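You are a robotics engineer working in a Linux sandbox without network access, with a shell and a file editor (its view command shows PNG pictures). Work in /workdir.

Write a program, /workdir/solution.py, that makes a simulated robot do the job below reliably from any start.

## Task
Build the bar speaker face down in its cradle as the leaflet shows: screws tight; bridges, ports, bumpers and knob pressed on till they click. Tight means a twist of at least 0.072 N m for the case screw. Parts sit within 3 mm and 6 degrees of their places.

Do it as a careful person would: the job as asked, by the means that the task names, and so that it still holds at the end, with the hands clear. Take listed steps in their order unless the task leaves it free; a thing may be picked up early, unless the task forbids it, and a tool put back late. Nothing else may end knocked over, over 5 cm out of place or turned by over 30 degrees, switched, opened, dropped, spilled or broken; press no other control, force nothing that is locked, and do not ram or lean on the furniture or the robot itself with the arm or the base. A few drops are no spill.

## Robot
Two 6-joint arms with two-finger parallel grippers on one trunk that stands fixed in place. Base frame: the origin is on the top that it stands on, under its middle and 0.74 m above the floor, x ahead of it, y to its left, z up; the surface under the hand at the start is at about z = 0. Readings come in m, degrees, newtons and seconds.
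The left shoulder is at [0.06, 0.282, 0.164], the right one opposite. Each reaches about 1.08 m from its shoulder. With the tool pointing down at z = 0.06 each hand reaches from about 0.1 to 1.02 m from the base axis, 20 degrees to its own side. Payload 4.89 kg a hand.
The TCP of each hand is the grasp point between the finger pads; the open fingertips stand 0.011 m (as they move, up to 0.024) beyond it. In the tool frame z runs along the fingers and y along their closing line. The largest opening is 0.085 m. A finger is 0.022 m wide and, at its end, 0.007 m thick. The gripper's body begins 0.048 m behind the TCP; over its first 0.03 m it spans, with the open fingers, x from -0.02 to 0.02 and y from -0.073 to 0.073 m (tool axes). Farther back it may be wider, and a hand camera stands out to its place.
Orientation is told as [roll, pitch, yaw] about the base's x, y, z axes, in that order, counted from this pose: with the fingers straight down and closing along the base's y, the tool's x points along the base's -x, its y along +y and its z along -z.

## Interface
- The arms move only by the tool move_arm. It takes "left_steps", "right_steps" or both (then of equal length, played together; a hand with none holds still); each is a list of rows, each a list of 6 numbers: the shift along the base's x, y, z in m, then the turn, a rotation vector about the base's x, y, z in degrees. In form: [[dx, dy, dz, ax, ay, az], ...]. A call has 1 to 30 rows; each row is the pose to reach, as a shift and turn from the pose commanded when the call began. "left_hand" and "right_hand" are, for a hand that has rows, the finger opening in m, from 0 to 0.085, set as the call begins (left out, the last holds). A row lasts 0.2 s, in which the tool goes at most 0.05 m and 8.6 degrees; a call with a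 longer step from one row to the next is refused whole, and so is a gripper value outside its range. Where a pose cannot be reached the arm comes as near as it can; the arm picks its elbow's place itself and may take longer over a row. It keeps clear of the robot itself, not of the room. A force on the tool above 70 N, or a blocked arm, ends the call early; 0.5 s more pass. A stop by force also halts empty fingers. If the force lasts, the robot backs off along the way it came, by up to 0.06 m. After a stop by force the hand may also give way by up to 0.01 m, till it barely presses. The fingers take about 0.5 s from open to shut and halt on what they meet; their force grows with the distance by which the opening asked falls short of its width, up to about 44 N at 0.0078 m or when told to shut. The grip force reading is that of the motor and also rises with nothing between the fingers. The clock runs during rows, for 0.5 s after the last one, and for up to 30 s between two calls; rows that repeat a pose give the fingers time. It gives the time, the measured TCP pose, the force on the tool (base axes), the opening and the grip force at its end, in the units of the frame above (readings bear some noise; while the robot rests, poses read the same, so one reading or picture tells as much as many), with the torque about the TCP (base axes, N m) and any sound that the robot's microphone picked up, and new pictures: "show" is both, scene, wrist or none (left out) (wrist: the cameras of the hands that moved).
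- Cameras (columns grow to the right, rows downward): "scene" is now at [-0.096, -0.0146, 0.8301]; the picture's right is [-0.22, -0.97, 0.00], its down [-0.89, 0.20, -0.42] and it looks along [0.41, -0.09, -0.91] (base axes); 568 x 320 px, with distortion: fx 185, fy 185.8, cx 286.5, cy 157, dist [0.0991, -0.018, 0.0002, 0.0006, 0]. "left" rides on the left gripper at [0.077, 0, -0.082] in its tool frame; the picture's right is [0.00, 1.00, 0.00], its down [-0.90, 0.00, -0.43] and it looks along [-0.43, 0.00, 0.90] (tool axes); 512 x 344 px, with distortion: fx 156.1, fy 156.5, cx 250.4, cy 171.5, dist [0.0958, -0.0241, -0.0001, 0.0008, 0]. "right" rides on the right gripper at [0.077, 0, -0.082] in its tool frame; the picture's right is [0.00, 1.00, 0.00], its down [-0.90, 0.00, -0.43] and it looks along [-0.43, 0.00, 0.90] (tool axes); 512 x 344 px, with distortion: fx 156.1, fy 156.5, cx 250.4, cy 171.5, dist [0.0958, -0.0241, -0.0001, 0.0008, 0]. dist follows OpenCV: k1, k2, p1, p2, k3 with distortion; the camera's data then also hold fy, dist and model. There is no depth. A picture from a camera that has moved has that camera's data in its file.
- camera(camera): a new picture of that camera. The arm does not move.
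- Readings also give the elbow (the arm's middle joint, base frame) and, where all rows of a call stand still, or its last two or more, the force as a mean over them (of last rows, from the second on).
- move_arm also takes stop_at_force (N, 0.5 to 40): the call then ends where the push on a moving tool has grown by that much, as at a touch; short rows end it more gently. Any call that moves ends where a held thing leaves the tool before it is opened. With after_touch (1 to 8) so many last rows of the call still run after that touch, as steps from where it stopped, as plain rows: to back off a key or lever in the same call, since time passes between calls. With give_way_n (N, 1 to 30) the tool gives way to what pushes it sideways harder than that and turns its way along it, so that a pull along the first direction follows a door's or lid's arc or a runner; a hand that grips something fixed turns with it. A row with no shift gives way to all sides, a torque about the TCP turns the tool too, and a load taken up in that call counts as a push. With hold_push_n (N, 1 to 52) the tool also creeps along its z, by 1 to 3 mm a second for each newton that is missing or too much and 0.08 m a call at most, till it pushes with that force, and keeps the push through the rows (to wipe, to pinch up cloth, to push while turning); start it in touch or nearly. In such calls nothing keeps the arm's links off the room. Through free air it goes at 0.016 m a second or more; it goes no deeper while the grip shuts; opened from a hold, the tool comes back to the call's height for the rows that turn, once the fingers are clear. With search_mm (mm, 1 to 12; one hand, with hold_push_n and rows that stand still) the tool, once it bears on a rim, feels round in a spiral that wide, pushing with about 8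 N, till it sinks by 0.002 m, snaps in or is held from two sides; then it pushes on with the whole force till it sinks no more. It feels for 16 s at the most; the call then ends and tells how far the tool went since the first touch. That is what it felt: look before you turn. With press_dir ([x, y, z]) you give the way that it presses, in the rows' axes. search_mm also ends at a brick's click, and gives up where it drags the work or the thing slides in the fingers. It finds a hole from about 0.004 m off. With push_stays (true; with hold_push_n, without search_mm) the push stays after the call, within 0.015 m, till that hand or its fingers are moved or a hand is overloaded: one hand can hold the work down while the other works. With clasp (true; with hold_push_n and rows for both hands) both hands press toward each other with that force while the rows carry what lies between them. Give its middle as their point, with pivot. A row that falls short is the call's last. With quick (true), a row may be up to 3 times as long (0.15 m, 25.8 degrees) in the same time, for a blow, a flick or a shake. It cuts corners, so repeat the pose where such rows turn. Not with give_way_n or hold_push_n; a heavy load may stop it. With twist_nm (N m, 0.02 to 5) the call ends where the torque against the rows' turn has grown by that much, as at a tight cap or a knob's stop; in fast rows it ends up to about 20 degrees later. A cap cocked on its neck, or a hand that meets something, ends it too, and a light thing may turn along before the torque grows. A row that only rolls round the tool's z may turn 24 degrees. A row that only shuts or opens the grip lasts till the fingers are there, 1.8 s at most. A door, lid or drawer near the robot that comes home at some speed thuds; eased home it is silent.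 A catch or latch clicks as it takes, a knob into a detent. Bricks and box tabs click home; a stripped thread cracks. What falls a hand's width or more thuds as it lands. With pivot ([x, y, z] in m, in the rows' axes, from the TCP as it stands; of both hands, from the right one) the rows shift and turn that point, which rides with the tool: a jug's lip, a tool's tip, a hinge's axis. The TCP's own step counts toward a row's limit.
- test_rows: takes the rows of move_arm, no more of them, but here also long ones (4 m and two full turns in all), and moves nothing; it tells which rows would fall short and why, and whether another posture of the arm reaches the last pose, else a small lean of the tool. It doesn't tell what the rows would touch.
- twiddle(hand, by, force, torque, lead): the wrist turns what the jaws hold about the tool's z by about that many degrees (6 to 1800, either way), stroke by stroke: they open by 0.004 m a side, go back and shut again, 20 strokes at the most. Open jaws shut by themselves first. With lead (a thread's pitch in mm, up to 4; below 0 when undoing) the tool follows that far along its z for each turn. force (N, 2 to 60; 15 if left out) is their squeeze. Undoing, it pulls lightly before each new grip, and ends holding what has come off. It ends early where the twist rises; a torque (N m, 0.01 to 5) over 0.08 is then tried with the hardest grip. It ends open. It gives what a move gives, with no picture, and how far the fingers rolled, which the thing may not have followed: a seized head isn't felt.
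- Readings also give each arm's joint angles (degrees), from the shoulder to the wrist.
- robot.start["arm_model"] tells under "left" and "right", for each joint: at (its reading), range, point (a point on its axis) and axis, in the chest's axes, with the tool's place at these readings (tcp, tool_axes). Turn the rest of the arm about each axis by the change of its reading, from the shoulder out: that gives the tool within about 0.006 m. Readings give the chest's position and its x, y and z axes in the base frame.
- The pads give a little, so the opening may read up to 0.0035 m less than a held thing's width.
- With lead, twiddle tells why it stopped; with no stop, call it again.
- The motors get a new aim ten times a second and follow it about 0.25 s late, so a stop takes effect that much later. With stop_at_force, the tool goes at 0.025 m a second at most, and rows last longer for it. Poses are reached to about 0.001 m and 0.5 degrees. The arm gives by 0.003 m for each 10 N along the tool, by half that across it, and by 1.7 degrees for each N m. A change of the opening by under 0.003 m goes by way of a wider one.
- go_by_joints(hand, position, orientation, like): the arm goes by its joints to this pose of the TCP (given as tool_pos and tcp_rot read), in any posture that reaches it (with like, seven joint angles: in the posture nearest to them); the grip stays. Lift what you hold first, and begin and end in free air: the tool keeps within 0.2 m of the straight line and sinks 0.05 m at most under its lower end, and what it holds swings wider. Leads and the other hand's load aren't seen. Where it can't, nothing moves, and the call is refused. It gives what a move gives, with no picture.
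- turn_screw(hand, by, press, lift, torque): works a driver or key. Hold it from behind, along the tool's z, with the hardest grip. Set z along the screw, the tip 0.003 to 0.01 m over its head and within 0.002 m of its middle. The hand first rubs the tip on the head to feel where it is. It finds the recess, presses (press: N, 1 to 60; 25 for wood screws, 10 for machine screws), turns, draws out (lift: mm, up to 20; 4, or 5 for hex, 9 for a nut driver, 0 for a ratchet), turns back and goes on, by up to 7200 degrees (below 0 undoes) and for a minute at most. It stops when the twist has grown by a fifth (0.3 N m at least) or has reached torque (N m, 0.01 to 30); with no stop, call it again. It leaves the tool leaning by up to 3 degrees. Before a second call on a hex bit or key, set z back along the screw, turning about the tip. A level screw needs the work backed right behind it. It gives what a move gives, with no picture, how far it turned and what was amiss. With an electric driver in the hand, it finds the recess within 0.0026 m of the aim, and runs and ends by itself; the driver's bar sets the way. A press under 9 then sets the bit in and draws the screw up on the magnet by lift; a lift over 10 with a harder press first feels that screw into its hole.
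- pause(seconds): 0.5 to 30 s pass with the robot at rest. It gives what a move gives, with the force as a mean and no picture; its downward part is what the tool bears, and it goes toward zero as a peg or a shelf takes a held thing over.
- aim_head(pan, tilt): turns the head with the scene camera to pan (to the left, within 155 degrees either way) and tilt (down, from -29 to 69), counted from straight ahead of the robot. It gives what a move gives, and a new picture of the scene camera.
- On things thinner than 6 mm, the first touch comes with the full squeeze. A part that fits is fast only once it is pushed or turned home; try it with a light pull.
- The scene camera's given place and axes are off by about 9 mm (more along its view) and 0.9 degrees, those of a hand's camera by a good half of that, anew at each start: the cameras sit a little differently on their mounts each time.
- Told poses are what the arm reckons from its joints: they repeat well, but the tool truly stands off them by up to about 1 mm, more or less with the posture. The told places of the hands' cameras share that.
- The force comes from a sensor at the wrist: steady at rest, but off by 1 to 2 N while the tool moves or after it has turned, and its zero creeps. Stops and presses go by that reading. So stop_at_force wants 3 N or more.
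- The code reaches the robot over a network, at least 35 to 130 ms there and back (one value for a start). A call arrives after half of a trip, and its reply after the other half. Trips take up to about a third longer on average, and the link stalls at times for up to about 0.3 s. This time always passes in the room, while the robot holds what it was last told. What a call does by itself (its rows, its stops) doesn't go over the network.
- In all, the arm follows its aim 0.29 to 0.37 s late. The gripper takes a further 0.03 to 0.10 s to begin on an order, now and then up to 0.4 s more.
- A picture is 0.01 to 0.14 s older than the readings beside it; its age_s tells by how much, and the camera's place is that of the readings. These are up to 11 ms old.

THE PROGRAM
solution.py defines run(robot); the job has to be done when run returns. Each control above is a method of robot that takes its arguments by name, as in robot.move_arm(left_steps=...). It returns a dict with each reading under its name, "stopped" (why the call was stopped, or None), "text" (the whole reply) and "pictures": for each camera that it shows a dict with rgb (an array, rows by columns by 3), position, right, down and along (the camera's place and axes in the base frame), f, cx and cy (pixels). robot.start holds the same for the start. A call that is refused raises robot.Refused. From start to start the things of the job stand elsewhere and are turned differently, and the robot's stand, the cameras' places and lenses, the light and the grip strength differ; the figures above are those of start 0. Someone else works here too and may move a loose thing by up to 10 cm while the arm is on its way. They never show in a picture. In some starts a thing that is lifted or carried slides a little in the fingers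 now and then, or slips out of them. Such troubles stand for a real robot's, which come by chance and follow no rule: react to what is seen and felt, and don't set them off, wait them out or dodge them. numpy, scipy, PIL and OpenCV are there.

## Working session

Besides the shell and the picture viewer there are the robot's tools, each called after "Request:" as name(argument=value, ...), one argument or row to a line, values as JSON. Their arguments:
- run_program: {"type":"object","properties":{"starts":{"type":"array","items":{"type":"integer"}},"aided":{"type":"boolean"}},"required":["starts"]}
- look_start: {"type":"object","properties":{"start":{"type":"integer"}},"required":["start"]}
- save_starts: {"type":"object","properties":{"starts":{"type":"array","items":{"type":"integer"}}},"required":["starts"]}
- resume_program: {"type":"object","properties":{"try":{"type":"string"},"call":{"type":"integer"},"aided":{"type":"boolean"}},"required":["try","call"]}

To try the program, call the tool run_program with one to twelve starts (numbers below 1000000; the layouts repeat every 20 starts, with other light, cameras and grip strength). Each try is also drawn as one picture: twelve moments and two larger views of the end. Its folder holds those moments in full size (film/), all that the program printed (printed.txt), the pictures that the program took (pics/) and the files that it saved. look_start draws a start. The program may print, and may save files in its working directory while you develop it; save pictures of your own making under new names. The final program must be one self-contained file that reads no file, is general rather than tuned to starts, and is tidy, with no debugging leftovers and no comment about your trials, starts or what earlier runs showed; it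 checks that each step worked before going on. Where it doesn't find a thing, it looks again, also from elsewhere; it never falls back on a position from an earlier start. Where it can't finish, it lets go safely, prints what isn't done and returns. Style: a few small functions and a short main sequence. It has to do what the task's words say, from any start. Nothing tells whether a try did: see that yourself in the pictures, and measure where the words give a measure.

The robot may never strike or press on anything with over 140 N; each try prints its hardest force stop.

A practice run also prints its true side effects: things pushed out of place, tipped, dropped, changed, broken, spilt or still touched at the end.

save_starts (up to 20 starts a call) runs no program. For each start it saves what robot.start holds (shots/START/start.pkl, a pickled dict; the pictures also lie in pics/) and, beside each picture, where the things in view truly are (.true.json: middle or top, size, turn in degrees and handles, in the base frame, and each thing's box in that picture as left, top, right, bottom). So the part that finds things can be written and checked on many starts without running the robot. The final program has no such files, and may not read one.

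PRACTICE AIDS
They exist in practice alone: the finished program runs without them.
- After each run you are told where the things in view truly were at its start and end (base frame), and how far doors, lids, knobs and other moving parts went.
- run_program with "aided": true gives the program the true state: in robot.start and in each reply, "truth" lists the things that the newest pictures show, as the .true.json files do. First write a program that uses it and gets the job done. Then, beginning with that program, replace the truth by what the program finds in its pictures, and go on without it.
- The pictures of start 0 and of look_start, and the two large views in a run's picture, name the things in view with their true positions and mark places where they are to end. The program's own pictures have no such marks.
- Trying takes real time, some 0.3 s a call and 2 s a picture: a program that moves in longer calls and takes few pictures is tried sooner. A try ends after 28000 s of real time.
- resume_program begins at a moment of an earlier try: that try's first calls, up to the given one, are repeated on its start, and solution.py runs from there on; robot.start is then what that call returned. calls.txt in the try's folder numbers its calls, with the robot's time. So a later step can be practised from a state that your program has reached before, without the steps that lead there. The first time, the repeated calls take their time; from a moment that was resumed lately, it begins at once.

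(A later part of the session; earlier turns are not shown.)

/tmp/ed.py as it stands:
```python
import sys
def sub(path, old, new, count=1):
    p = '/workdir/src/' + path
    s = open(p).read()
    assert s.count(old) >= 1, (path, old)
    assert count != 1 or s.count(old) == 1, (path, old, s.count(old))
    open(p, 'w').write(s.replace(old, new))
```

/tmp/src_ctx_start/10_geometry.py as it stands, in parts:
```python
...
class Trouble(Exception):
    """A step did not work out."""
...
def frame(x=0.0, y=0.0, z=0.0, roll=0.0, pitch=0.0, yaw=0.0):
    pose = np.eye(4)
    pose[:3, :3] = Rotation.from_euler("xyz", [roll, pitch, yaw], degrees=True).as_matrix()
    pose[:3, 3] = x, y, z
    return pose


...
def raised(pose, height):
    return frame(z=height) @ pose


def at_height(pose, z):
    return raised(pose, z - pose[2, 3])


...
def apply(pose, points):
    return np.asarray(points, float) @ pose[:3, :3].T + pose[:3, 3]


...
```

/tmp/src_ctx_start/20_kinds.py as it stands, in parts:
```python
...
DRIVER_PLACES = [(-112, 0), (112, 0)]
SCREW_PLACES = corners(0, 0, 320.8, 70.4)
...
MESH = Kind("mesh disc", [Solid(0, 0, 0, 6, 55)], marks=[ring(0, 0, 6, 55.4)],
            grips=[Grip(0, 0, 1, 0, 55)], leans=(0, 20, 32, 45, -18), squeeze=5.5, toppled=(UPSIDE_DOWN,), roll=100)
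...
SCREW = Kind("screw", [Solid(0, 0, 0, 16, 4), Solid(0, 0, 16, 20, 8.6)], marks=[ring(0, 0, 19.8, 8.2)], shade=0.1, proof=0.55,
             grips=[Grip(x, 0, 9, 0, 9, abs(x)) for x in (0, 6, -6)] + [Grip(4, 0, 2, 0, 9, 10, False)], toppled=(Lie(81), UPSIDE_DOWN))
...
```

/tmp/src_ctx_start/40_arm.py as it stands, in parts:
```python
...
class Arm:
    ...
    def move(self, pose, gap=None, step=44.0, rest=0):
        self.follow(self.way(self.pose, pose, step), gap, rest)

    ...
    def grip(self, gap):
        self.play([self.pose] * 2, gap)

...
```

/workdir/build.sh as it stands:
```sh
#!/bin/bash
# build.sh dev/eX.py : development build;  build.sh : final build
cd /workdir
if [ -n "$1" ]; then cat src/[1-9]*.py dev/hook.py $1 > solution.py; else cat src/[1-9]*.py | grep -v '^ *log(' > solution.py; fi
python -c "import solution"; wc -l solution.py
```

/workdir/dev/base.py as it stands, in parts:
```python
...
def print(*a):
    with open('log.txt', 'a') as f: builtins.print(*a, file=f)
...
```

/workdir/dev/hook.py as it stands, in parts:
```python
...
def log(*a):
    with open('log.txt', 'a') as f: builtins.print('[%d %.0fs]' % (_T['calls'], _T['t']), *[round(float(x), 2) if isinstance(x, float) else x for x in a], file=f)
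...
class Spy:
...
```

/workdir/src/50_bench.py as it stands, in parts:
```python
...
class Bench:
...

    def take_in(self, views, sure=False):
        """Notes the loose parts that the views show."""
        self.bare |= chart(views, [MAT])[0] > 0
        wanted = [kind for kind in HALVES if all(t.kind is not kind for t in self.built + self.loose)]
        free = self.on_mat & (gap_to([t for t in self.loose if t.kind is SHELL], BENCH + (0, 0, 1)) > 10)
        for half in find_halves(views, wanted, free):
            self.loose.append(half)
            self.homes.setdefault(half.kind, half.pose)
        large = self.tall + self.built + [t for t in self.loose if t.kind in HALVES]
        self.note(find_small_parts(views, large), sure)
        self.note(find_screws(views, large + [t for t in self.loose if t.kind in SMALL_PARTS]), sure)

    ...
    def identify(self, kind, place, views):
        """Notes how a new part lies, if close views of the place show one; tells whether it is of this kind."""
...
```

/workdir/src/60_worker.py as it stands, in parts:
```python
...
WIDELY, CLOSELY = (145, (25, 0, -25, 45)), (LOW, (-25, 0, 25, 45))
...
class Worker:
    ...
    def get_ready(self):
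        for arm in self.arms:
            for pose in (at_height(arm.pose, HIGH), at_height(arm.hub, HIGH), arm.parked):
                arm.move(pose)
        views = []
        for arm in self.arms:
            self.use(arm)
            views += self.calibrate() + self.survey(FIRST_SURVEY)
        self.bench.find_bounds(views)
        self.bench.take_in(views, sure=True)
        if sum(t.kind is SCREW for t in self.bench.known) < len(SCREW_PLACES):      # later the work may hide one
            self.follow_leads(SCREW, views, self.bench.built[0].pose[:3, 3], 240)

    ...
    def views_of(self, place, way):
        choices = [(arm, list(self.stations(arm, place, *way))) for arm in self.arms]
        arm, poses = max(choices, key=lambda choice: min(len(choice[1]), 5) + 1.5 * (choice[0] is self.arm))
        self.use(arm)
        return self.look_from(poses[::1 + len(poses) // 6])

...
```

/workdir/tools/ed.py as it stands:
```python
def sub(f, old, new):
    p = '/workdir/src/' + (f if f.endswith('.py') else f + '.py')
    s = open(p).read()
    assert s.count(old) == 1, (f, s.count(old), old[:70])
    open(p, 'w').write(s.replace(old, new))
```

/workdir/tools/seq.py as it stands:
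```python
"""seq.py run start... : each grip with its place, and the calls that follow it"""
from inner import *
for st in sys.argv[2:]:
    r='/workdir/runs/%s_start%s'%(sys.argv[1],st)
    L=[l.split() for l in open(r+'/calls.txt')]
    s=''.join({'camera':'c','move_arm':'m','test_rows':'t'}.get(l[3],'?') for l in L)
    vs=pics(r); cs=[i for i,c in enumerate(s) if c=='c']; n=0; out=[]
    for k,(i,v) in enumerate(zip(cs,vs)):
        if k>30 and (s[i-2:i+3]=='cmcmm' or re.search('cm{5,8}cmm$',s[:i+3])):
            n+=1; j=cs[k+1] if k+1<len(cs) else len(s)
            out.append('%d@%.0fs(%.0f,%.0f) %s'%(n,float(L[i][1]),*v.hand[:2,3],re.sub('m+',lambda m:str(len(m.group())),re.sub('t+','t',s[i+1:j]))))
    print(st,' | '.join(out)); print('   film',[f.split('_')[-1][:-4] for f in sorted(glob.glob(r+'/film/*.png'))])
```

```bash
cd /workdir; cat src/80_build.py src/90_main.py
```

```text
# ---------------------------------------------------------------- building

# Where a part sits on its host, the point of it that the fingertips press on, whether it clicks,
# and how far above its place it is let go because the fingers have no room to follow.
Seat = namedtuple("Seat", "kind host place z top clicks early", defaults=[False, 0])

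STEPS = [
    Seat(HOUSING, CRADLE, (0, 0), 12, (-30, 0, 2.5)),
    *(Seat(MESH, HOUSING, place, 2.5, MESH_FLOOR, early=10) for place in DRIVER_PLACES),
    *(Seat(DRIVER, HOUSING, place, 8.5, (0, 0, 24)) for place in DRIVER_PLACES),
    *(Seat(BRIDGE, HOUSING, place, 33, (0, 0, 8), True) for place in DRIVER_PLACES),
    Seat(BOARD, HOUSING, (38, 0), 9, (-13, 6, 19.5)),
    Seat(CELL, HOUSING, (-30, 0), 2.5, (0, 0, 19)),
    Seat(SHELL, HOUSING, (0, 0), 23.4, (-5, 0, 38)),
    *(Seat(SCREW, SHELL, place, 11.5, (0, 0, 20), early=4) for place in SCREW_PLACES),
    *(Seat(BUMPER, SHELL, place, 22.3, (0, 0, 12), True) for place in BUMPER_PLACES),
    *(Seat(PORT, SHELL, place, 8.3, (0, 0, 22), True) for place in PORT_PLACES),
    Seat(KNOB, SHELL, KNOB_PLACE, 24.3, (0, 0, 15), True),
]

REGRIPS = 6
SEATED = 2.0            # how far above its place a part may feel
MESH_SPREAD = 33.0      # the opening at which the fingers hold a mesh disc from inside
HEAD_WIDTH, HEAD_HEIGHT = 9.0, 4.0
OFF_HEAD = 16.0         # the opening that clears a screw's head
TURNING_GRIP = 31.0     # N; with this the fingers slip on a tight screw before its thread suffers
BEARING_PUSH = 50.0     # N; and so they do with this push on its head
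TIGHT, TOO_TIGHT = 0.072, 0.18      # N m
PECKS = [(0.6 * np.sqrt(k + 0.8), 137.5 * k) for k in range(1, 21)]     # where to try for a screw's hole


def bring(worker, seat, host):
    """Fetches a part and holds it over its seat; gives the pose that it is to have there."""
    step = 45 if seat.kind in (SCREW, BUMPER, PORT, KNOB) else seat.kind.period or 180
    targets = [host.pose @ frame(*seat.place, seat.z, yaw=yaw) for yaw in range(0, 360, step)]
    target = None
    for _ in range(REGRIPS):
        thing = worker.find(seat.kind)
        clear_around(worker, thing)
        if pick_up(worker, thing, targets):
            target = carry(worker, targets)
            break
        set_aside(worker)
    if target is None:
        raise Trouble(f"the {seat.kind.name} cannot be brought to its seat")
    log("at seat", worker.arm.gap, angles(worker.arm.pose)[2].round())
    if host.kind is SHELL:
        view = worker.arm.look()
        others = [Thing(seat.kind, view.hand @ worker.load.pose)] + [t for t in worker.bench.built if t is not host]
        found = fit(SHELL, lambda v: host.pose @ frame(v[0], v[1], yaw=v[2]), [1.5, 1.5, 0.4], [view], (4, 2.5, 1.5), others)
        log("host", found.values, float(found.support))
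        if found.support > 0.6:
            return found.pose @ inverse(host.pose) @ target
    return target


def lower(worker, seat, target):
    """Feels the load into its seat."""
    arm, clicks = worker.arm, worker.arm.clicks
    goal = raised(target @ inverse(worker.load.pose), seat.early)

    def is_in():
        return arm.clicks > clicks or arm.pose[2, 3] < goal[2, 3] + SEATED or not is_holding(arm, worker.load.width)

    arm.feel_down(raised(goal, 0 if seat.early else -5), *{HOUSING: [43], SHELL: [43], SCREW: [14, 1.0]}.get(seat.kind, [22]))
    log("touch", (arm.pose - goal)[:3, 3], arm.clicks - clicks)
    if seat.kind is SCREW:
        for radius, bearing in PECKS:       # dragged over the shell it would tip in the fingers
            if not is_in():
                spot = frame(*apply(frame(yaw=bearing), (radius, 0, 0))) @ goal
                arm.follow([raised(arm.pose, 2.5), at_height(spot, arm.pose[2, 3] + 2.5)])
                arm.feel_down(spot, 20, 1.0)
                log("peck", radius, bearing, (arm.pose - goal)[:3, 3])
    else:
        for options in ({}, {"search_mm": 4}):
            if not is_in():
                arm.press(12, **options)
                log("press", options, (arm.pose - goal)[:3, 3], arm.clicks - clicks)
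    if not is_in():
        raise Trouble(f"the {seat.kind.name} did not go in")


def press_home(arm, seat, target, clicks):
    """Presses on a part that was let go till it is down or has clicked; tells how far above its place it is."""
    height = arm.feel(apply(target, seat.top))
    level = arm.pose[2, 3] - height
    for force in (15, 30, 48):
        if height > -3 and (arm.clicks == clicks if seat.clicks else height > SEATED and force < 20):
            arm.press(force)
            height = arm.pose[2, 3] - level
            log("pressed", force, height)
    log("top", height, arm.clicks - clicks)
    arm.move(raised(arm.pose, 20))
    return height


def take_back(worker, arm, load, hand):
    """Grips again a part that was let go at this pose of the hand."""
    worker.use(arm)
    if worker.travel(raised(hand, HOVER), load.width + RELEASE + 2):
        arm.feel_down(hand, 15)
        arm.grip(load.width - load.kind.squeeze)
        worker.load = load


def lift_in(arm, mesh, target):
    """Spreads the fingers inside the rim of a mesh disc that is caught aslant and sets it level; tells whether it is."""
    slope = np.degrees(np.arctan2(mesh.pose[1, 2], mesh.pose[0, 2]))
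    yaw = arm.heading(target) + wrap(slope - arm.heading(target), 180)
    aslant, level = (frame(*apply(pose, MESH_FLOOR), 0, tilt(pose), slope) @ frame(z=fingertip(0), yaw=yaw - slope)
                     for pose in (mesh.pose, target))
    arm.move(raised(aslant, HOVER), MESH_SPREAD - 16)
    arm.feel_down(raised(aslant, -4), 10)
    log("aslant", (mesh.pose - target)[:3, 3].round(1), round(tilt(mesh.pose)), (arm.pose - aslant)[2, 3])
    arm.grip(MESH_SPREAD)
    log("spread", arm.gap, float(arm.read("grasp_force")))
    arm.follow([raised(arm.pose, 4), raised(arm.pose, 8)])
    arm.move(raised(level, 15), step=4)
    arm.feel_down(raised(level, 3), 10)
    log("level", arm.gap, (arm.pose - level)[2, 3])
    arm.grip(0)
    return all(abs(arm.feel(apply(turned(frame(*target[:3, 3]), slope), (x, 0, MESH_FLOOR[2])))) < SEATED for x in (-8, 8))


def has_fallen_in(worker, seat, host):
    """Whether a part that has slipped at a seat, where the fingers cannot get round it, goes in from there."""
    target = host.pose @ frame(*seat.place, seat.z)
    reach, steepest = {MESH: (20, 35), SCREW: (3, 15)}.get(seat.kind, (0, 0))
    for thing in worker.bench.loose:
        if thing.kind is seat.kind and apart(thing.pose, target) < reach and tilt(thing.pose) < steepest:
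            stand_over(worker, target)
            arm = worker.arm
            if lift_in(arm, thing, target) if seat.kind is MESH else abs(press_home(arm, seat, target, arm.clicks)) < SEATED:
                log("FALLEN IN")
                worker.bench.loose.remove(thing)
                worker.bench.built.append(Thing(seat.kind, target))
                return True
    return False


def install(worker, seat):
    host = next(t for t in worker.bench.built if t.kind is seat.host)
    if has_fallen_in(worker, seat, host):
        return
    target = bring(worker, seat, host)
    arm, load, clicks = worker.arm, worker.load, worker.arm.clicks
    lower(worker, seat, target)
    hand = arm.pose
    let_go(worker)
    if seat.kind is SCREW:
        stand_over(worker, target)
    height = press_home(worker.arm, seat, target, clicks)
    if not -3 < height < SEATED + 0.5 or seat.clicks and arm.clicks == clicks:
        take_back(worker, arm, load, hand)
        raise Trouble(f"the {seat.kind.name} does not sit in its place")
    worker.bench.built.append(Thing(seat.kind, target))


def stand_over(worker, screw):
    """Brings an upright hand over a screw, wound back as far as there is room; gives the yaws of its stroke."""
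    spot = frame(*screw[:3, 3] + (0, 0, 35))
    arms = sorted(worker.arms, key=lambda arm: arm is not worker.arm)
    for (first, last), arm in itertools.product([(152, -152), (152, -40), (40, -152), (96, -96), (60, -60)], arms):
        yaws = arm.heading(spot) + np.linspace(first, last, int((first - last) / 23.5) + 2)
        arc = [turned(spot, yaw) for yaw in yaws]
        if all(worker.room_over(arm, pose) > ROOM for pose in arc):
            worker.use(arm)
            if worker.travel(raised(arc[0], 30), then=arc):
                return yaws
    raise Trouble("there is no room to turn the screw")


def stroke(arm, arc, gap, **options):
    """Grips a screw's head, turns it along the arc, lets go and goes back; tells whether its twist ended the turn."""
    stopped = arm.play(arc[:1] * 3 + arc, gap, **options)["stopped"]
    arm.grip(OFF_HEAD)
    reached = np.argmin([abs(arm.twist(pose) - arm.twist(arm.pose)) for pose in arc])
    arm.follow(arm.way(arm.pose, arc[reached]) + arc[:reached][::-1])
    return bool(stopped) and "torque" in stopped


def run_down(arm, arc):
    """Turns a screw with the fingertips until its head meets the shell."""
    arm.move(arc[0], 0, rest=5)
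    gap = HEAD_WIDTH * max(0, 1 - TURNING_GRIP / max(1, arm.read("grasp_force")))
    log("run down", arm.side, len(arc), float(arm.read("grasp_force")))
    for turns in np.arange(0, 8.5, (arm.twist(arc[0]) - arm.twist(arc[-1])) / 360):
        stroke(arm, arc, gap)
        if turns > 4.5:
            arm.grip(0)
            if stroke(arm, [turned(arc[0], -1.5 * k) for k in range(9)], 0, twist_nm=0.6 * TIGHT):
                log("down after", turns)
                return


def bear_and_turn(arm, head):
    """Pushes on a screw's head with the shut fingers and turns till they slip; tells the twist that is left."""
    arm.move(raised(head, 1))
    arm.press(BEARING_PUSH)
    arc = [turned(arm.pose, -6 * k) for k in range(20)]
    stopped = arm.play(arc, hold_push_n=BEARING_PUSH, press_dir=DOWN, twist_nm=TOO_TIGHT)["stopped"]
    twist = arm.read("moment")[2]
    arm.move(raised(arm.pose, 25))
    log("bear", twist, arm.read("moment")[2], stopped and stopped[:60])
    return TOO_TIGHT if stopped and "torque" in stopped else twist - arm.read("moment")[2]


def tighten(worker, seat):
    """Tightens the screw that was set in last."""
    screw = worker.bench.built[-1].pose
    yaws = stand_over(worker, screw)
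    arm = worker.arm
    arm.grip(OFF_HEAD)
    arm.feel_down(raised(arm.pose, -34), 12, 1.2)
    hole = np.r_[screw[:2, 3], arm.pose[2, 3] - fingertip(OFF_HEAD)]
    run_down(arm, [frame(*hole + (0, 0, fingertip(HEAD_WIDTH) + 0.4), yaw=yaw) for yaw in yaws])
    height = arm.feel(hole + (0, 0, HEAD_HEIGHT))
    log("head", height)
    if abs(height) < 1.5:
        head, twists = arm.pose, []
        for _ in range(8):
            twists.append(bear_and_turn(arm, head))
            if len(twists) > 1 and min(twists[-2:]) > TIGHT:
                log("twist", np.round(twists, 2))
                print(f"A screw is down and withstands {twists[-1]:.2f} N m.")
                return
    raise Trouble(f"the {seat.kind.name} is not tight")


# ---------------------------------------------------------------- the job

def insist(worker, step, seat, attempts=7):
    """Does a step, starting it afresh after each trouble."""
    for left in reversed(range(attempts)):
        try:
            log("=====", step.__name__, seat.kind.name)
            if left < attempts - 1:
                recover(worker)
            return step(worker, seat)
        except Trouble as trouble:
            log("TROUBLE", trouble)
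            if not left or worker.arm.knocks > 1:
                raise


def withdraw(worker):
    """Sets down what the hand still holds and parks the arm."""
    try:
        if worker.arm:
            recover(worker)
        worker.use(None)
    except Trouble as trouble:
        print(f"The hand is not clear: {trouble}")


def run(robot):
    worker, steps = Worker(robot), list(STEPS)
    try:
        worker.get_ready()
        while steps:
            insist(worker, install, steps[0])
            if steps[0].kind is SCREW:
                insist(worker, tighten, steps[0], 2)
            steps.pop(0)
        print("The speaker is built.")
    except (Trouble, robot.Refused) as trouble:
        print(f"Stopped because {trouble}. Not done: {', '.join(seat.kind.name for seat in steps)}.")
    withdraw(worker)
```

```bash
cd /workdir; cat dev/e43.py; echo ------; cat dev/hook.py; echo ------; cat tools/ed.py; echo -----; cat src/37_strays.py
```

```text
_lower = lower
_rng = np.random.default_rng()
_done = set()
def lower(worker, seat, target):
    if seat.kind is MESH and seat.place not in _done:
        _done.add(seat.place); arm = worker.arm
        off = apply(frame(yaw=_rng.uniform(0, 360)), (_rng.uniform(5, 18), 0, 0))
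        arm.move(at_height(frame(*off) @ arm.pose, _rng.uniform(75, 125)), rest=1); arm.grip(62); arm.grip(49)
        log('INJECTED', off)
        raise Trouble('INJECTED')
    return _lower(worker, seat, target)
STEPS = STEPS[:3]
_run = run
def run(robot):
    try: _run(Spy(robot))
    except Exception: log('CRASH', traceback.format_exc()); print('CRASH')
_ins = insist
def insist(w, step, seat, *a): return _ins(w, step, seat, 3 if seat.kind is MESH else 7)
------


# ======================= development only =======================
import pickle, builtins, time, traceback, sys
_T = dict(n=0, calls=0, t=0.0, truth=[], tag='')
def log(*a):
    with open('log.txt', 'a') as f: builtins.print('[%d %.0fs]' % (_T['calls'], _T['t']), *[round(float(x), 2) if isinstance(x, float) else x for x in a], file=f)
np.set_printoptions(precision=2, suppress=True, linewidth=200, legacy='1.25')
class Spy:
    def __init__(s, robot):
        s._r = robot; s.start = robot.start; s.Refused = robot.Refused
        s.last = dict(robot.start)
    def __getattr__(s, name):
        f = getattr(s._r, name)
        def call(**kw):
            r = f(**kw)
            _T['calls'] += 1; _T['t'] = r.get('t', _T['t'])
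            if name == 'camera' and r.get('truth'): _T['truth'] = r['truth']
            if name == 'camera': _T['pic'] = r['pictures'][kw['camera']]
            side = 'left' if ('left_steps' in kw or kw.get('hand') == 'left' or kw.get('camera') == 'left') else 'right'
            if name == 'pause': side = _T.get('side', side)
            _T['side'] = side
            o = 'left' if side == 'right' else 'right'
            txt = '|'.join(l for l in r['text'].split('\n') if not l.startswith((o + '_', 'chest', 'head', 't:', side + '_elbow', side + '_joint', side + ' joints', o + ' joints')))
            for a, b in [(side + '_', ''), ('tool_pos: ', ''), ('tcp_rot: ', ''), ('wrist_force: ', 'F'), ('moment: ', 'M'), ('finger_gap: ', 'gap'), ('grasp_force: ', 'G'), (', ', ','), ("the force on the tool changed by as much as was asked; the commanded pose now lies on the row's line,as far along as the tool got", 'TOUCH')]: txt = txt.replace(a, b)
            fr = sys._getframe(1); names = []
            while fr and len(names) < 5: names.append(fr.f_code.co_name); fr = fr.f_back
            names = [n for n in names if n not in ('play', 'follow', 'move', 'wrapped', '_look')][:2]
            with open('calls.log', 'a') as g:
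                builtins.print(_T['calls'], '%.1f' % _T['t'], side[0], name.replace('move_arm', ''), '<'.join(names), {k.replace(side + '_', ''): (len(v) if k.endswith('steps') else (round(v, 4) if isinstance(v, float) else v)) for k, v in kw.items() if k != 'camera'} or '', txt, file=g)
            return r
        return call
_look0 = Arm.look
def _look(self):
    v = _look0(self)
    v.name = 'v%04d' % _T['calls']
    d = dict(_T['pic']); d['png'] = cv2.imencode('.png', d.pop('rgb'))[1]
    pickle.dump(dict(picture=d, mount=self.mount, hand=v.hand, gap=v.gap, side=self.side, truth=_T['truth'], tag=_T['tag'] or sys._getframe(1).f_code.co_name), open(v.name + '.pkl', 'wb'))
    return v
Arm.look = _look
_KINDS = {k.name: k for k in [CRADLE, LEAFLET, SCREW] + HALVES + SMALL_PARTS}
_insist = insist
def insist(worker, step, seat, *a):
    b = worker.bench; pk = lambda ts: [(t.kind.name, t.pose) for t in ts if t.sure]
    pickle.dump(dict(built=pk(b.built), loose=pk(b.loose), tall=pk(b.tall), wall=b.wall, homes={k.name: p for k, p in b.homes.items()}, on_mat=np.packbits(b.on_mat), bare=np.packbits(b.bare), arm=worker.arm.side,
        arms=[(x.mount, x.offset) for x in worker.arms], step=[i for i, s in enumerate(_STEPS) if s is seat][0], fn=step.__name__), open('state_%d.pk' % _T['calls'], 'wb'))
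    return _insist(worker, step, seat, *a)
_STEPS = list(STEPS)
def restore(worker, path):
    d = pickle.load(open(path, 'rb')); b = worker.bench; up = lambda ts: [Thing(_KINDS[n], p) for n, p in ts]
    b.built, b.loose, b.tall, b.wall = up(d['built']), up(d['loose']), up(d['tall']), d['wall']
    b.on_mat, b.bare = (np.unpackbits(d[k])[:b.bare.size].reshape(b.bare.shape) > 0 for k in ('on_mat', 'bare'))
    for x, (m, o) in zip(worker.arms, d['arms']): x.mount, x.offset = m, o
    b.homes = {_KINDS[n]: p for n, p in d.get("homes", {}).items()}
    worker.arm = [x for x in worker.arms if x.side == d['arm']][0]
    _T['calls'] = int(path.split('_')[-1][:-3])
    return d
_identify = Bench.identify
def identify(b, kind, place, views):
    pk = lambda ts: [(t.kind.name, t.pose) for t in ts if t.sure]
    pickle.dump(dict(known=pk(b.known), kind=kind.name, place=place, views=[v.name for v in views]), open('ident_%d.pk' % _T['calls'], 'wb'))
    near = [t for t in _T['truth'] if 'centre' in t and np.linalg.norm(np.array(t['centre']) * 1000 - place) < 30]
    if near: log('TRUE', [(t['name'], (np.array(t['centre']) * 1000).round(), t['tilt']) for t in near])
    return _identify(b, kind, place, views)
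Bench.identify = identify
------
def sub(f, old, new):
    p = '/workdir/src/' + (f if f.endswith('.py') else f + '.py')
    s = open(p).read()
    assert s.count(old) == 1, (f, s.count(old), old[:70])
    open(p, 'w').write(s.replace(old, new))
-----
# ---------------------------------------------------------------- finding a part that has gone astray

def marks_on_shell(kind, pose, view):
    """The pixels that stand out from the even top of the rear shell: a screw by its glints, larger parts by their hue."""
    _, warm, light = view.tones
    top = view.filled_by([grown(s, -3)._replace(bottom=s.top - 1, top=s.top) for s in SHELL.body], pose) & view.clear
    if kind is SCREW:
        usual = cv2.medianBlur(np.uint8(np.clip(150 * light, 1, 255)), 31) / 150
        own = view.filled_by([grown(s, 2.5) for s in SHELL_FITTINGS + [HUMP]], pose)
        return top & ~own & (abs(np.log(light / usual + 1e-3)) > 0.12)
    top &= view.colours == GREY
    return binary_opening(top & (warm > np.median(warm[top]) + 0.013), np.ones((4, 4))) if top.any() else top


def votes_for(kind, view, known):
    """For each pixel 1 on a new patch that may be of this kind, 0 on a known thing of its colour, else -2."""
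    alike, light = view.colours == kind.colours[0], view.tones[2]
    new, is_grey = alike.copy(), kind.colours[0] == GREY
    for thing in known:
        filled = view.filled_by([grown(s, 2) for s in (CRADLE_TABS if thing.kind is CRADLE else thing.kind.body)], thing.pose)
        filled &= view.clear
        if is_grey and thing.kind in HALVES and filled.any() and (thing.kind, kind) != (SHELL, SCREW):
            filled &= light < 1.2 * np.percentile(light[filled], 85)
        if is_grey or kind.colours[0] in thing.kind.colours:
            new &= ~filled
        if is_grey and thing.kind is SHELL:
            new |= marks_on_shell(kind, thing.pose, view)
    _, labels, sizes, _ = cv2.connectedComponentsWithStats(np.uint8(binary_opening(new, np.ones((2, 2)))))
    lengths = np.hypot(sizes[:, cv2.CC_STAT_WIDTH], sizes[:, cv2.CC_STAT_HEIGHT]) * view.eye[2] / view.focus[0]
    return np.select([~(alike | new), labels == 0, lengths[labels] < 2 * kind.size + 50], [-2, 0, 1], -2)


def odd_places(kind, views, known, cells, count):
    """Points over these cells of the bench where the views agree on something new that has the colour of this kind."""
    if len(views) < 2:
        return
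    points = np.concatenate([BENCH[cells] + (0, 0, z) for z in range(3, 94, 3)])
    votes = np.array([view.under(votes_for(kind, view, known), points) for view in views])
    points, votes = points[np.sum(votes > 0, 0) > 1], votes[:, np.sum(votes > 0, 0) > 1]
    weight = np.sum(votes * [view.sees(points) & ~covered(known, points, view.eye) for view in views], 0)
    gaps = gap_to(known, points)
    left = (weight > 0) & (gaps > 1) & (np.minimum(gaps, points[:, 2]) < np.ptp(kind.points, axis=0).max() + 4)
    for _ in range(count):
        points, weight = points[left], weight[left]
        if not len(points):
            return
        groups = cKDTree(points).query_ball_point(points[::len(points) // 500 + 1], 0.6 * kind.size)
        group = max(groups, key=lambda group: weight[group].sum())
        place = np.average(points[group], 0, weight[group])
        yield place
        left = np.linalg.norm((points - place)[:, :2], axis=1) > max(16, 0.7 * kind.size)


def overlap(kind, pose, view, votes):
    """How well a part at this pose matches the new patch of its colour, from 0 to 1."""
    inside, around = (view.filled_by([grown(s, by) for s in kind.body], pose) & view.clear for by in (0, 9))
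    return 2 * np.sum(votes[inside] > 0) / (inside.sum() - 0.7 * np.sum(votes[inside] == 0) + np.sum(votes[around] > 0) + 1)


def edge_evidence(view, votes, points, tangents):
    """For each tangent and each point, how clearly the view shows an edge that runs so through it."""
    pixels, *moved = (view.project(points + shift) @ (1, 1j) for shift in np.eye(4, 3, -1) / 10)
    along = np.tensordot(np.complex64(tangents), np.complex64(moved - pixels), 1) ** 2
    grain = view.under(view.grain * (1 + cv2.dilate(np.uint8(votes > 0), np.ones((7, 7)))), points)
    return -(grain * along.conj()).real / (abs(along) + 1e-4)


def propped_poses(place, kind, views, votes, near, play=12):
    """Of all attitudes and of small shifts from this place, those that lay a part best on the edges in the views."""
    middle = kind.points.mean(0)
    edges = wireframe(kind.body)[::len(kind.points) // 100 + 1] - (*middle, 0, 0, 0)
    radius = np.linalg.norm(edges[:, :3], axis=1).max()
    step = max(0.9, radius / 17)
    reach = int(radius / step) + 1
    grid = place + step * np.moveaxis(np.indices([2 * (reach + play) + 1] * 3) - reach - play, 0, -1)
    tangents = np.array([turn[:3, 2] for turn in tippings(20, 90)])
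    evidence = sum(edge_evidence(*pair, grid, tangents) for pair in zip(views, votes))
    evidence[:, np.minimum(gap_to(near, grid), grid[..., 2]) < -step] = -len(views)
    windows, found = sliding_window_view(evidence, [2 * play + 1] * 3, (1, 2, 3)), []
    steepest = max(lie.tilt for lie in kind.toppled) + 20
    for tipping, spin in itertools.product(tippings(12, steepest), range(0, kind.period or 1, 12)):
        turn = tipping @ frame(yaw=UPRIGHT.spin + spin)
        cells = np.round(apply(turn, edges[:, :3]) / step).astype(int) + reach
        scores = windows[(abs(apply(turn, edges[:, 3:]) @ tangents.T).argmax(1), *cells.T)].sum(0)
        shift = step * (np.array(np.unravel_index(scores.argmax(), scores.shape)) - play)
        found.append(Sighting(scores.max(), kind, frame(*place + shift) @ turn @ frame(*-middle)))
    for _ in range(10):
        pose = max(found, key=lambda s: s.score).pose
        yield pose
        found = [s for s in found if s.pose[:3, 2] @ pose[:3, 2] < 0.94 or apart(s.pose, pose) > 7]


def edge_match(kind, pose, views, near):
    """How well the views show the edges of a part at this pose, from 0 for chance to 1."""
    matches = []
    for view in views:
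        points, outward = seen_edges(kind, pose, view, near)
        _, normal = view.across(apply(pose, points), outward @ pose[:3, :3].T)
        matches += list((view.under(view.grain, apply(pose, points)) * (normal @ (1, -1j)) ** 2).real)
    return sum(matches) / (len(matches) + 15)


def holes_bonus(pose, views):
    """For how clearly the holes of a mesh disc show. Which way up it lies is left to be felt."""
    circles = apply(pose, [ring(0, 0, 3, size)[:, :3] for size in range(24, 41, 4)])
    ripple = [np.median(abs(np.diff(np.log(sample(view.rgb, view.project(circles)).mean(-1) + 20), axis=0))) for view in views]
    return np.clip(6 * np.median(ripple) - 0.3, -0.3, 0.2) - (tilt(pose) > 90)


def sighting(kind, pose, views, votes, near):
    """Scores a pose by colour, by edges, by what tells top from bottom, and by whether a part can rest so."""
    score = np.mean([overlap(kind, pose, *pair) for pair in zip(views, votes)]) * 0.6 + edge_match(kind, pose, views, near) * 1.4
    score += holes_bonus(pose, views) if kind is MESH else spot_bonus(kind, pose, views) * (0.5 + (tilt(pose) > 150))
    points = apply(pose, kind.points)
    gaps = np.minimum(gap_to([t for t in near if t.kind is not LEAFLET], points), points[:, 2])
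    return Sighting(score - 2 * np.mean(gaps < -2) - (gaps.min() > 5) - kind.proof, kind, pose)


def floors_under(place, near):
    """The heights of the mat and of the level tops of things around this place."""
    tops = [(t, s, t.pose[2, 3] + s.top) for t in near if tilt(t.pose) < 1 for s in t.kind.body]
    return {0, *(round(z, 1) for t, s, z in tops
                 if 0 < place[2] - z < 30 and distance([s], apply(inverse(t.pose), (*place[:2], z))) < 5)}


def sightings_at(place, kind, views, known):
    """How well a part fits here in each way that it may lie, on something level or propped; above 0 it is there."""
    near = [t for t in known if gap_to([t], place) < kind.size + 30]
    votes = [votes_for(kind, view, known) for view in views]
    middle, floors = kind.points.mean(0), floors_under(place, near)
    guesses = [(place, yaw, lie) for lie in (UPRIGHT, *kind.toppled)
               for yaw in range(0, 360 if lie.tilt % 180 else kind.period or 1, 30)]
    for pose in propped_poses(place, kind, views, votes, near):
        found = fit(kind, lambda v: pose @ frame(*middle + v[:3], *v[3:]) @ frame(*-middle), [3, 3, 3, 6, 6, 6], views, (5, 3, 2), near)
        yield Sighting(sighting(kind, found.pose, views, votes, near).score - (0.3 if kind is SCREW else 0.1), kind, found.pose)
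        if not is_toppled(found.pose):
            guesses.append((apply(found.pose, middle), angles(found.pose)[2] - UPRIGHT.spin, UPRIGHT))
    for floor, (spot, yaw, lie) in itertools.product(floors, guesses):
        pose = kind.resting((0, 0, floor), yaw, lie)
        shift = frame(*(spot - apply(pose, middle))[:2])
        found = fit(kind, lambda v: shift @ frame(v[0], v[1], yaw=v[2]) @ pose, [6, 6, 20], views, (8, 5, 3, 2), near)
        yield sighting(kind, found.pose, views, votes, near)
```

```bash
cd /workdir/tools; python seq.py 051 270 271 272 273 274 275 276 277 278 279 2>&1 | cut -c1-900; cat picks.py; ls ../runs | tail -12
```

```text
270 1@156s(419,20) 4t11t2 | 2@190s(224,529) 4t5t2 | 3@224s(424,134) 4t10t3t1 | 4@278s(210,287) 4t10t3t1 | 5@319s(571,364) 4t10t2 | 6@350s(132,80) 4t10t2 | 7@384s(470,353) 4t10t1 | 8@419s(425,320) 4t10t1 | 9@454s(536,525) 4t10t2 | 10@538s(423,309) 4t2t1 | 11@598s(421,305) 4t5t5t2 | 12@637s(425,230) 4t5t5t2 | 13@672s(425,230) 4t12t3t1 | 14@721s(407,-285) 4t10t1 | 15@755s(340,-204) 4t1 | 16@899s(137,3) 4t1 | 17@1042s(206,-305) 4t1 | 18@1196s(132,-262) 4t1 | 19@1371s(279,310) 4t1 | 20@1450s(81,243) 4t5t2 | 21@1479s(424,229) 4t1 | 22@1509s(337,258) 4t1 | 23@1537s(323,475) 4t1 | 24@1568s(367,355) 4t1
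   film ['0s', '53s', '95s', '160s', '254s', '397s', '548s', '753s', '933s', '1151s', '1352s', '1602s']
271 1@186s(449,15) 4t2t2 | 2@221s(285,-0) 4t10t2 | 3@263s(460,281) 4t2t2 | 4@320s(279,147) 5t2 | 5@391s(280,145) 5t2 | 6@459s(282,149) 4t2 | 7@518s(280,146) 5t2 | 8@592s(278,145) 4t5t2 | 9@657s(520,449) 4t13t5t5t2
   film ['0s', '30s', '57s', '102s', '131s', '168s', '216s', '274s', '344s', '480s', '603s', '723s']
272 1@161s(421,128) 4t10t3t2 | 2@218s(60,185) 4t10t3t1 | 3@262s(193,351) 4t5t2 | 4@296s(427,227) 4t10t2 | 5@330s(671,500) 4t5t2 | 6@354s(425,227) 4t10t2 | 7@386s(268,443) 4t5t2 | 8@408s(426,227) 4t10t2 | 9@440s(465,451) 4t10t1 | 10@471s(598,397) 4t6t2 | 11@498s(426,227) 4t10t1 | 12@532s(302,583) 4t11t2 | 13@568s(188,580) 4t5t2 | 14@592s(426,227) 4t11t3t1 | 15@636s(398,-164) 4t10t1 | 16@667s(198,-238) 4t1 | 17@856s(244,-86) 4t1 | 18@1012s(223,-343) 4t1 | 19@1157s(154,-100) 4t1 | 20@1314s(502,367) 4t1 | 21@1345s(435,638) 4t1 | 22@1377s(385,339) 4t1 | 23@1405s(352,532) 4t1 | 24@1440s(680,376) 4t6t2 | 25@1468s(427,226) 4t1
   film ['0s', '57s', '101s', '165s', '234s', '367s', '505s', '727s', '855s', '1062s', '1245s', '1499s']
273 1@161s(440,-27) 4t10t2 | 2@193s(233,478) 4t5t2 | 3@227s(424,128) 4t10t2 | 4@269s(379,226) 4t10t3t1 | 5@312s(129,276) 4t10t3t1 | 6@354s(272,224) 4t10t2 | 7@387s(456,245) 4t10t1 | 8@420s(635,356) 4t10t1 | 9@452s(397,330) 4t10t2 | 10@484s(410,444) 4t10t3t1 | 11@525s(435,-326) 4t5t5t1 | 12@564s(434,-326) 4t2t1 | 13@594s(435,-310) 4t10t1 | 14@625s(352,-532) 4t1 | 15@775s(390,-246) 4t1 | 16@918s(219,-517) 4t1 | 17@1060s(227,-337) 4t1 | 18@1222s(543,295) 4t1 | 19@1252s(576,226) 4t5t2 | 20@1275s(400,225) 4t1 | 21@1308s(64,86) 4t1 | 22@1339s(253,369) 4t5t2 | 23@1360s(400,226) 4t1 | 24@1493s(650,242) 4t5t2 | 25@1516s(401,226) 4t2t1 | 26@1568s(388,211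) 4t5t2 | 27@1628s(400,225) 4t1
   film ['0s', '57s', '100s', '166s', '257s', '407s', '565s', '777s', '960s', '1185s', '1389s', '1662s']
274 1@162s(422,153) 4t10t2 | 2@195s(121,594) 4t5t2 | 3@231s(425,226) 4t10t2 | 4@272s(152,169) 4t10t2 | 5@303s(250,394) 4t5t2 | 6@325s(424,226) 4t10t2 | 7@359s(200,489) 4t5t2 | 8@383s(425,226) 4t10t2 | 9@418s(562,397) 4t5t2 | 10@443s(424,225) 4t10t1 | 11@476s(345,381) 4t10t1 | 12@508s(408,562) 4t10t2 | 13@540s(274,518) 4t2t2 | 14@606s(426,225) 4t12t3t1 | 15@653s(396,-192) 4t10t1 | 16@685s(365,-386) 4t1 | 17@843s(197,4) 4t1 | 18@1004s(144,-157) 4t1 | 19@1149s(83,-249) 4t6t2 | 20@1179s(400,-229) 4t1 | 21@1352s(510,621) 4t1 | 22@1384s(454,406) 4t1 | 23@1415s(163,311) 4t5t2 | 24@1441s(424,226) 4t1 | 25@1470s(441,461) 4t1 | 26@1501s(339,666) 4t1
   film ['0s', '56s', '98s', '166s', '261s', '360s', '558s', '727s', '901s', '1109s', '1300s', '1535s']
275 1@159s(446,0) 4t10t2 | 2@259s(205,249) 4t10t2 | 3@298s(220,337) 4t10t3t1 | 4@340s(500,451) 4t10t2 | 5@372s(142,253) 4t5t2 | 6@401s(423,132) 4t10t2 | 7@431s(173,74) 4t10t1 | 8@460s(475,234) 4t10t1 | 9@491s(389,445) 4t10t2 | 10@525s(331,274) 4t10t3t1 | 11@565s(365,-320) 4t10t1 | 12@595s(375,-398) 4t1 | 13@740s(153,-154) 4t1 | 14@922s(181,-318) 4t1 | 15@1085s(189,-159) 4t1 | 16@1258s(425,357) 4t1 | 17@1288s(355,378) 4t1 | 18@1321s(299,441) 4t5t2 | 19@1342s(422,276) 4t1 | 20@1370s(385,216) 4t1 | 21@1401s(200,477) 4t5t2 | 22@1425s(399,229) 4t1
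   film ['0s', '44s', '99s', '144s', '235s', '328s', '503s', '697s', '871s', '1021s', '1260s', '1463s']
276 1@170s(447,7) 4t10t2 | 2@207s(253,519) 4t5t2 | 3@241s(427,229) 4t10t2 | 4@343s(-2,163) 4t10t3t1 | 5@390s(233,318) 4t10t3t1 | 6@433s(290,439) 4t5t2 | 7@457s(427,228) 4t10t2 | 8@490s(500,337) 4t10t1 | 9@522s(614,321) 4t10t1 | 10@556s(95,126) 4t10t2 | 11@594s(435,429) 4t10t3t1 | 12@639s(395,-275) 4t10t1 | 13@672s(388,-512) 4t1 | 14@844s(201,-464) 4t1 | 15@993s(133,-115) 4t1 | 16@1144s(153,-252) 4t1 | 17@1330s(209,524) 4t5t2 | 18@1359s(426,228) 4t1 | 19@1391s(358,291) 4t1 | 20@1425s(224,411) 4t5t2 | 21@1454s(425,229) 4t1 | 22@1511s(-14,245) 4t6t2 | 23@1547s(426,228) 4t1 | 24@1579s(432,524) 4t1
   film ['0s', '59s', '99s', '166s', '258s', '399s', '550s', '757s', '937s', '1157s', '1357s', '1614s']
277 1@168s(445,35) 4t10t2 | 2@202s(247,424) 4t5t2 | 3@241s(426,181) 4t10t2 | 4@305s(88,101) 4t10t2 | 5@338s(418,348) 4t10t2 | 6@372s(389,268) 5t2 | 7@425s(351,331) 4t10t2 | 8@459s(507,276) 4t10t1 | 9@495s(543,403) 4t10t1 | 10@530s(343,439) 4t11t2 | 11@564s(138,295) 4t5t2 | 12@591s(426,228) 4t12t3t1 | 13@647s(393,-278) 4t10t1 | 14@682s(377,-185) 4t1 | 15@845s(224,-453) 4t1 | 16@999s(167,-61) 4t1 | 17@1191s(16,-212) 4t2 | 18@1391s(634,265) 4t6t2 | 19@1420s(426,229) 4t1 | 20@1449s(172,144) 4t1 | 21@1484s(207,557) 4t5t2 | 22@1511s(425,227) 4t1 | 23@1542s(266,444) 4t5t2 | 24@1564s(425,228) 4t1 | 25@1596s(471,456) 4t1
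   film ['0s', '59s', '101s', '167s', '273s', '376s', '581s', '768s', '948s', '1168s', '1370s', '1631s']
278 1@160s(436,-83) 4t10t3t1 | 2@217s(108,238) 4t10t2 | 3@300s(93,150) 4t10t2 | 4@334s(225,416) 4t5t2 | 5@361s(423,60) 4t10t2 | 6@393s(149,17) 4t10t2 | 7@426s(566,253) 4t10t1 | 8@457s(314,224) 4t10t1 | 9@548s(477,333) 4t10t2 | 10@583s(390,391) 4t12t3t1 | 11@631s(363,-375) 4t10t1 | 12@664s(194,-568) 4t1 | 13@816s(191,-276) 4t1 | 14@982s(147,-87) 4t1 | 15@1151s(87,-253) 4t1 | 16@1328s(477,223) 4t1 | 17@1358s(292,302) 4t1 | 18@1394s(652,244) 4t1 | 19@1427s(174,269) 4t5t2 | 20@1456s(398,225) 4t1 | 21@1488s(424,155) 4t1
   film ['0s', '56s', '100s', '164s', '240s', '372s', '517s', '762s', '895s', '1105s', '1298s', '1522s']
279 1@157s(427,67) 4t10t2 | 2@202s(425,551) 4t10t2 | 3@234s(238,377) 4t5t2 | 4@271s(423,182) 4t10t2 | 5@303s(123,115) 4t10t2 | 6@335s(199,491) 4t5t2 | 7@362s(424,181) 4t10t2 | 8@394s(577,360) 4t10t1 | 9@424s(531,426) 4t10t3t1 | 10@525s(93,242) 4t11t3t1 | 11@572s(406,295) 4t10t3t1 | 12@616s(365,-296) 4t10t1 | 13@647s(458,-434) 4t1 | 14@831s(360,-226) 4t1 | 15@984s(198,-152) 4t1 | 16@1177s(71,-264) 4t1 | 17@1315s(292,494) 4t5t2 | 18@1339s(424,229) 4t1 | 19@1388s(62,239) 4t5t2 | 20@1413s(423,230) 4t1 | 21@1445s(503,284) 4t1 | 22@1476s(289,442) 4t5t2 | 23@1498s(423,229) 4t1 | 24@1529s(414,437) 4t1
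   film ['0s', '55s', '97s', '161s', '260s', '360s', '553s', '723s', '892s', '1100s', '1288s', '1565s']
"""picks.py run : the last close-up before each grip, and where the program looked around"""
from inner import *
rows=[];N=int(sys.argv[2]) if len(sys.argv)>2 else 15
A=[];B=[];LA=[];LB=[]
for r in sorted(glob.glob('/workdir/runs/%s_start*'%sys.argv[1])):
    calls=[l.split()[3] for l in open(r+'/calls.txt')]; s=''.join({'camera':'c','move_arm':'m','test_rows':'t'}.get(c,'?') for c in calls)
    vs=pics(r); cs=[i for i,c in enumerate(s) if c=='c']; assert len(cs)==len(vs),(len(cs),len(vs))
    first=None; ims=[];lab=[];ev=[]
    for k,(i,v) in enumerate(zip(cs,vs)):
        pick=s[i-2:i+3]=='cmcmm' or re.search('cm{5,8}cmm$',s[:i+3]) is not None
        pick=pick and k>30
        if pick:
            first=first or k
            down=v.hand@frame(z=-18); p=down[:3,3]-(0,0,45)
            u=v.project(p).round().astype(int); R=50
            im=np.pad(v.rgb,((R,R),(R,R),(0,0)))[u[1]:u[1]+2*R,u[0]:u[0]+2*R][::-1,::-1]
            ims.append(cv2.resize(im,(88,88),interpolation=cv2.INTER_AREA)); lab.append('%s'%(len(ims) if len(ims)>1 else r[-3:])); ev.append('P%d'%len(ims))
        elif first: ev.append('.' if s[i+1:i+3]=='mc' or re.match('cm{5,8}cmm',s[i:]) else 'h' if s[i+1:i+4]=='mmm' else 'L')
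    print(r[-3:],re.sub(r'L{3,}',lambda m:'[%dL]'%len(m.group()),''.join(ev).replace('.P',' ')))
    z=[np.zeros((88,88,3))]*40
    A+=(ims+z)[:N]; LA+=(lab+['']*40)[:N]; B+=(ims+z)[N:2*N]; LB+=(lab+['']*40)[N:2*N]
mont(A,N,'a',LA,gam=0.8); mont(B,N,'b',LB,gam=0.8)
052_start309
052_start311
052_start315
052_start319
053_start305
053_start311
053_start315
053_start319
054_start305
054_start311
054_start315
054_start319
```

```bash
cd /workdir/tools; cat > p.py <<'EOF'
from ed import *
sub('80_build', '''    reach, steepest = {MESH: (20, 35), SCREW: (3, 15)}.get(seat.kind, (0, 0))
''', '''    if seat.kind is MESH and worker.bench.count(MESH) < len(DRIVER_PLACES):     # in the dim housing it shows only from close by
        place = raised(target, 8)[:3, 3]
        worker.bench.identify(MESH, place, worker.views_of(place, CLOSELY))
    reach, steepest = {MESH: (20, 35), SCREW: (3, 15)}.get(seat.kind, (0, 0))
''')
sub('50_bench', '''    def take_in(self, views, sure=False):
''', '''    def count(self, kind):
        return sum(thing.kind is kind for thing in self.known)

    def take_in(self, views, sure=False):
''')
sub('60_worker', '''        if sum(t.kind is SCREW for t in self.bench.known) < len(SCREW_PLACES):      # later the work may hide one
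''', '''        if self.bench.count(SCREW) < len(SCREW_PLACES):     # later the work may hide one
''')
EOF
python p.py; cd ..; cat > dev/e44.py <<'EOF'
_lower = lower
_rng = np.random.default_rng()
_done = set()
def lower(worker, seat, target):
    if seat.kind is MESH and seat.place not in _done:
        _done.add(seat.place); arm = worker.arm
        off = apply(frame(yaw=_rng.uniform(0, 360)), (_rng.uniform(3, 16), 0, 0))
        arm.move(at_height(frame(*off) @ arm.pose, _rng.uniform(75, 125)), rest=1); arm.grip(62); arm.grip(49)
        log('INJECTED', off)
        worker.load = None      # no look around: only the look at the seat can find it
        raise Trouble('INJECTED')
    return _lower(worker, seat, target)
STEPS = STEPS[:3]
_run = run
def run(robot):
    try: _run(Spy(robot))
    except Exception: log('CRASH', traceback.format_exc()); print('CRASH')
_ins = insist
def insist(w, step, seat, *a):
    if seat.kind is MESH:
        host = w.bench.built[1]; keep = list(w.bench.loose)
        place = raised(host.pose @ frame(*seat.place, seat.z), 8)[:3, 3]
        log('EMPTY SEAT', w.bench.identify(MESH, place, w.views_of(place, CLOSELY)))
        w.bench.loose = keep
    return _ins(w, step, seat, 3 if seat.kind is MESH else 7)
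EOF
./build.sh dev/e44.py
```

```text
1970 solution.py
```

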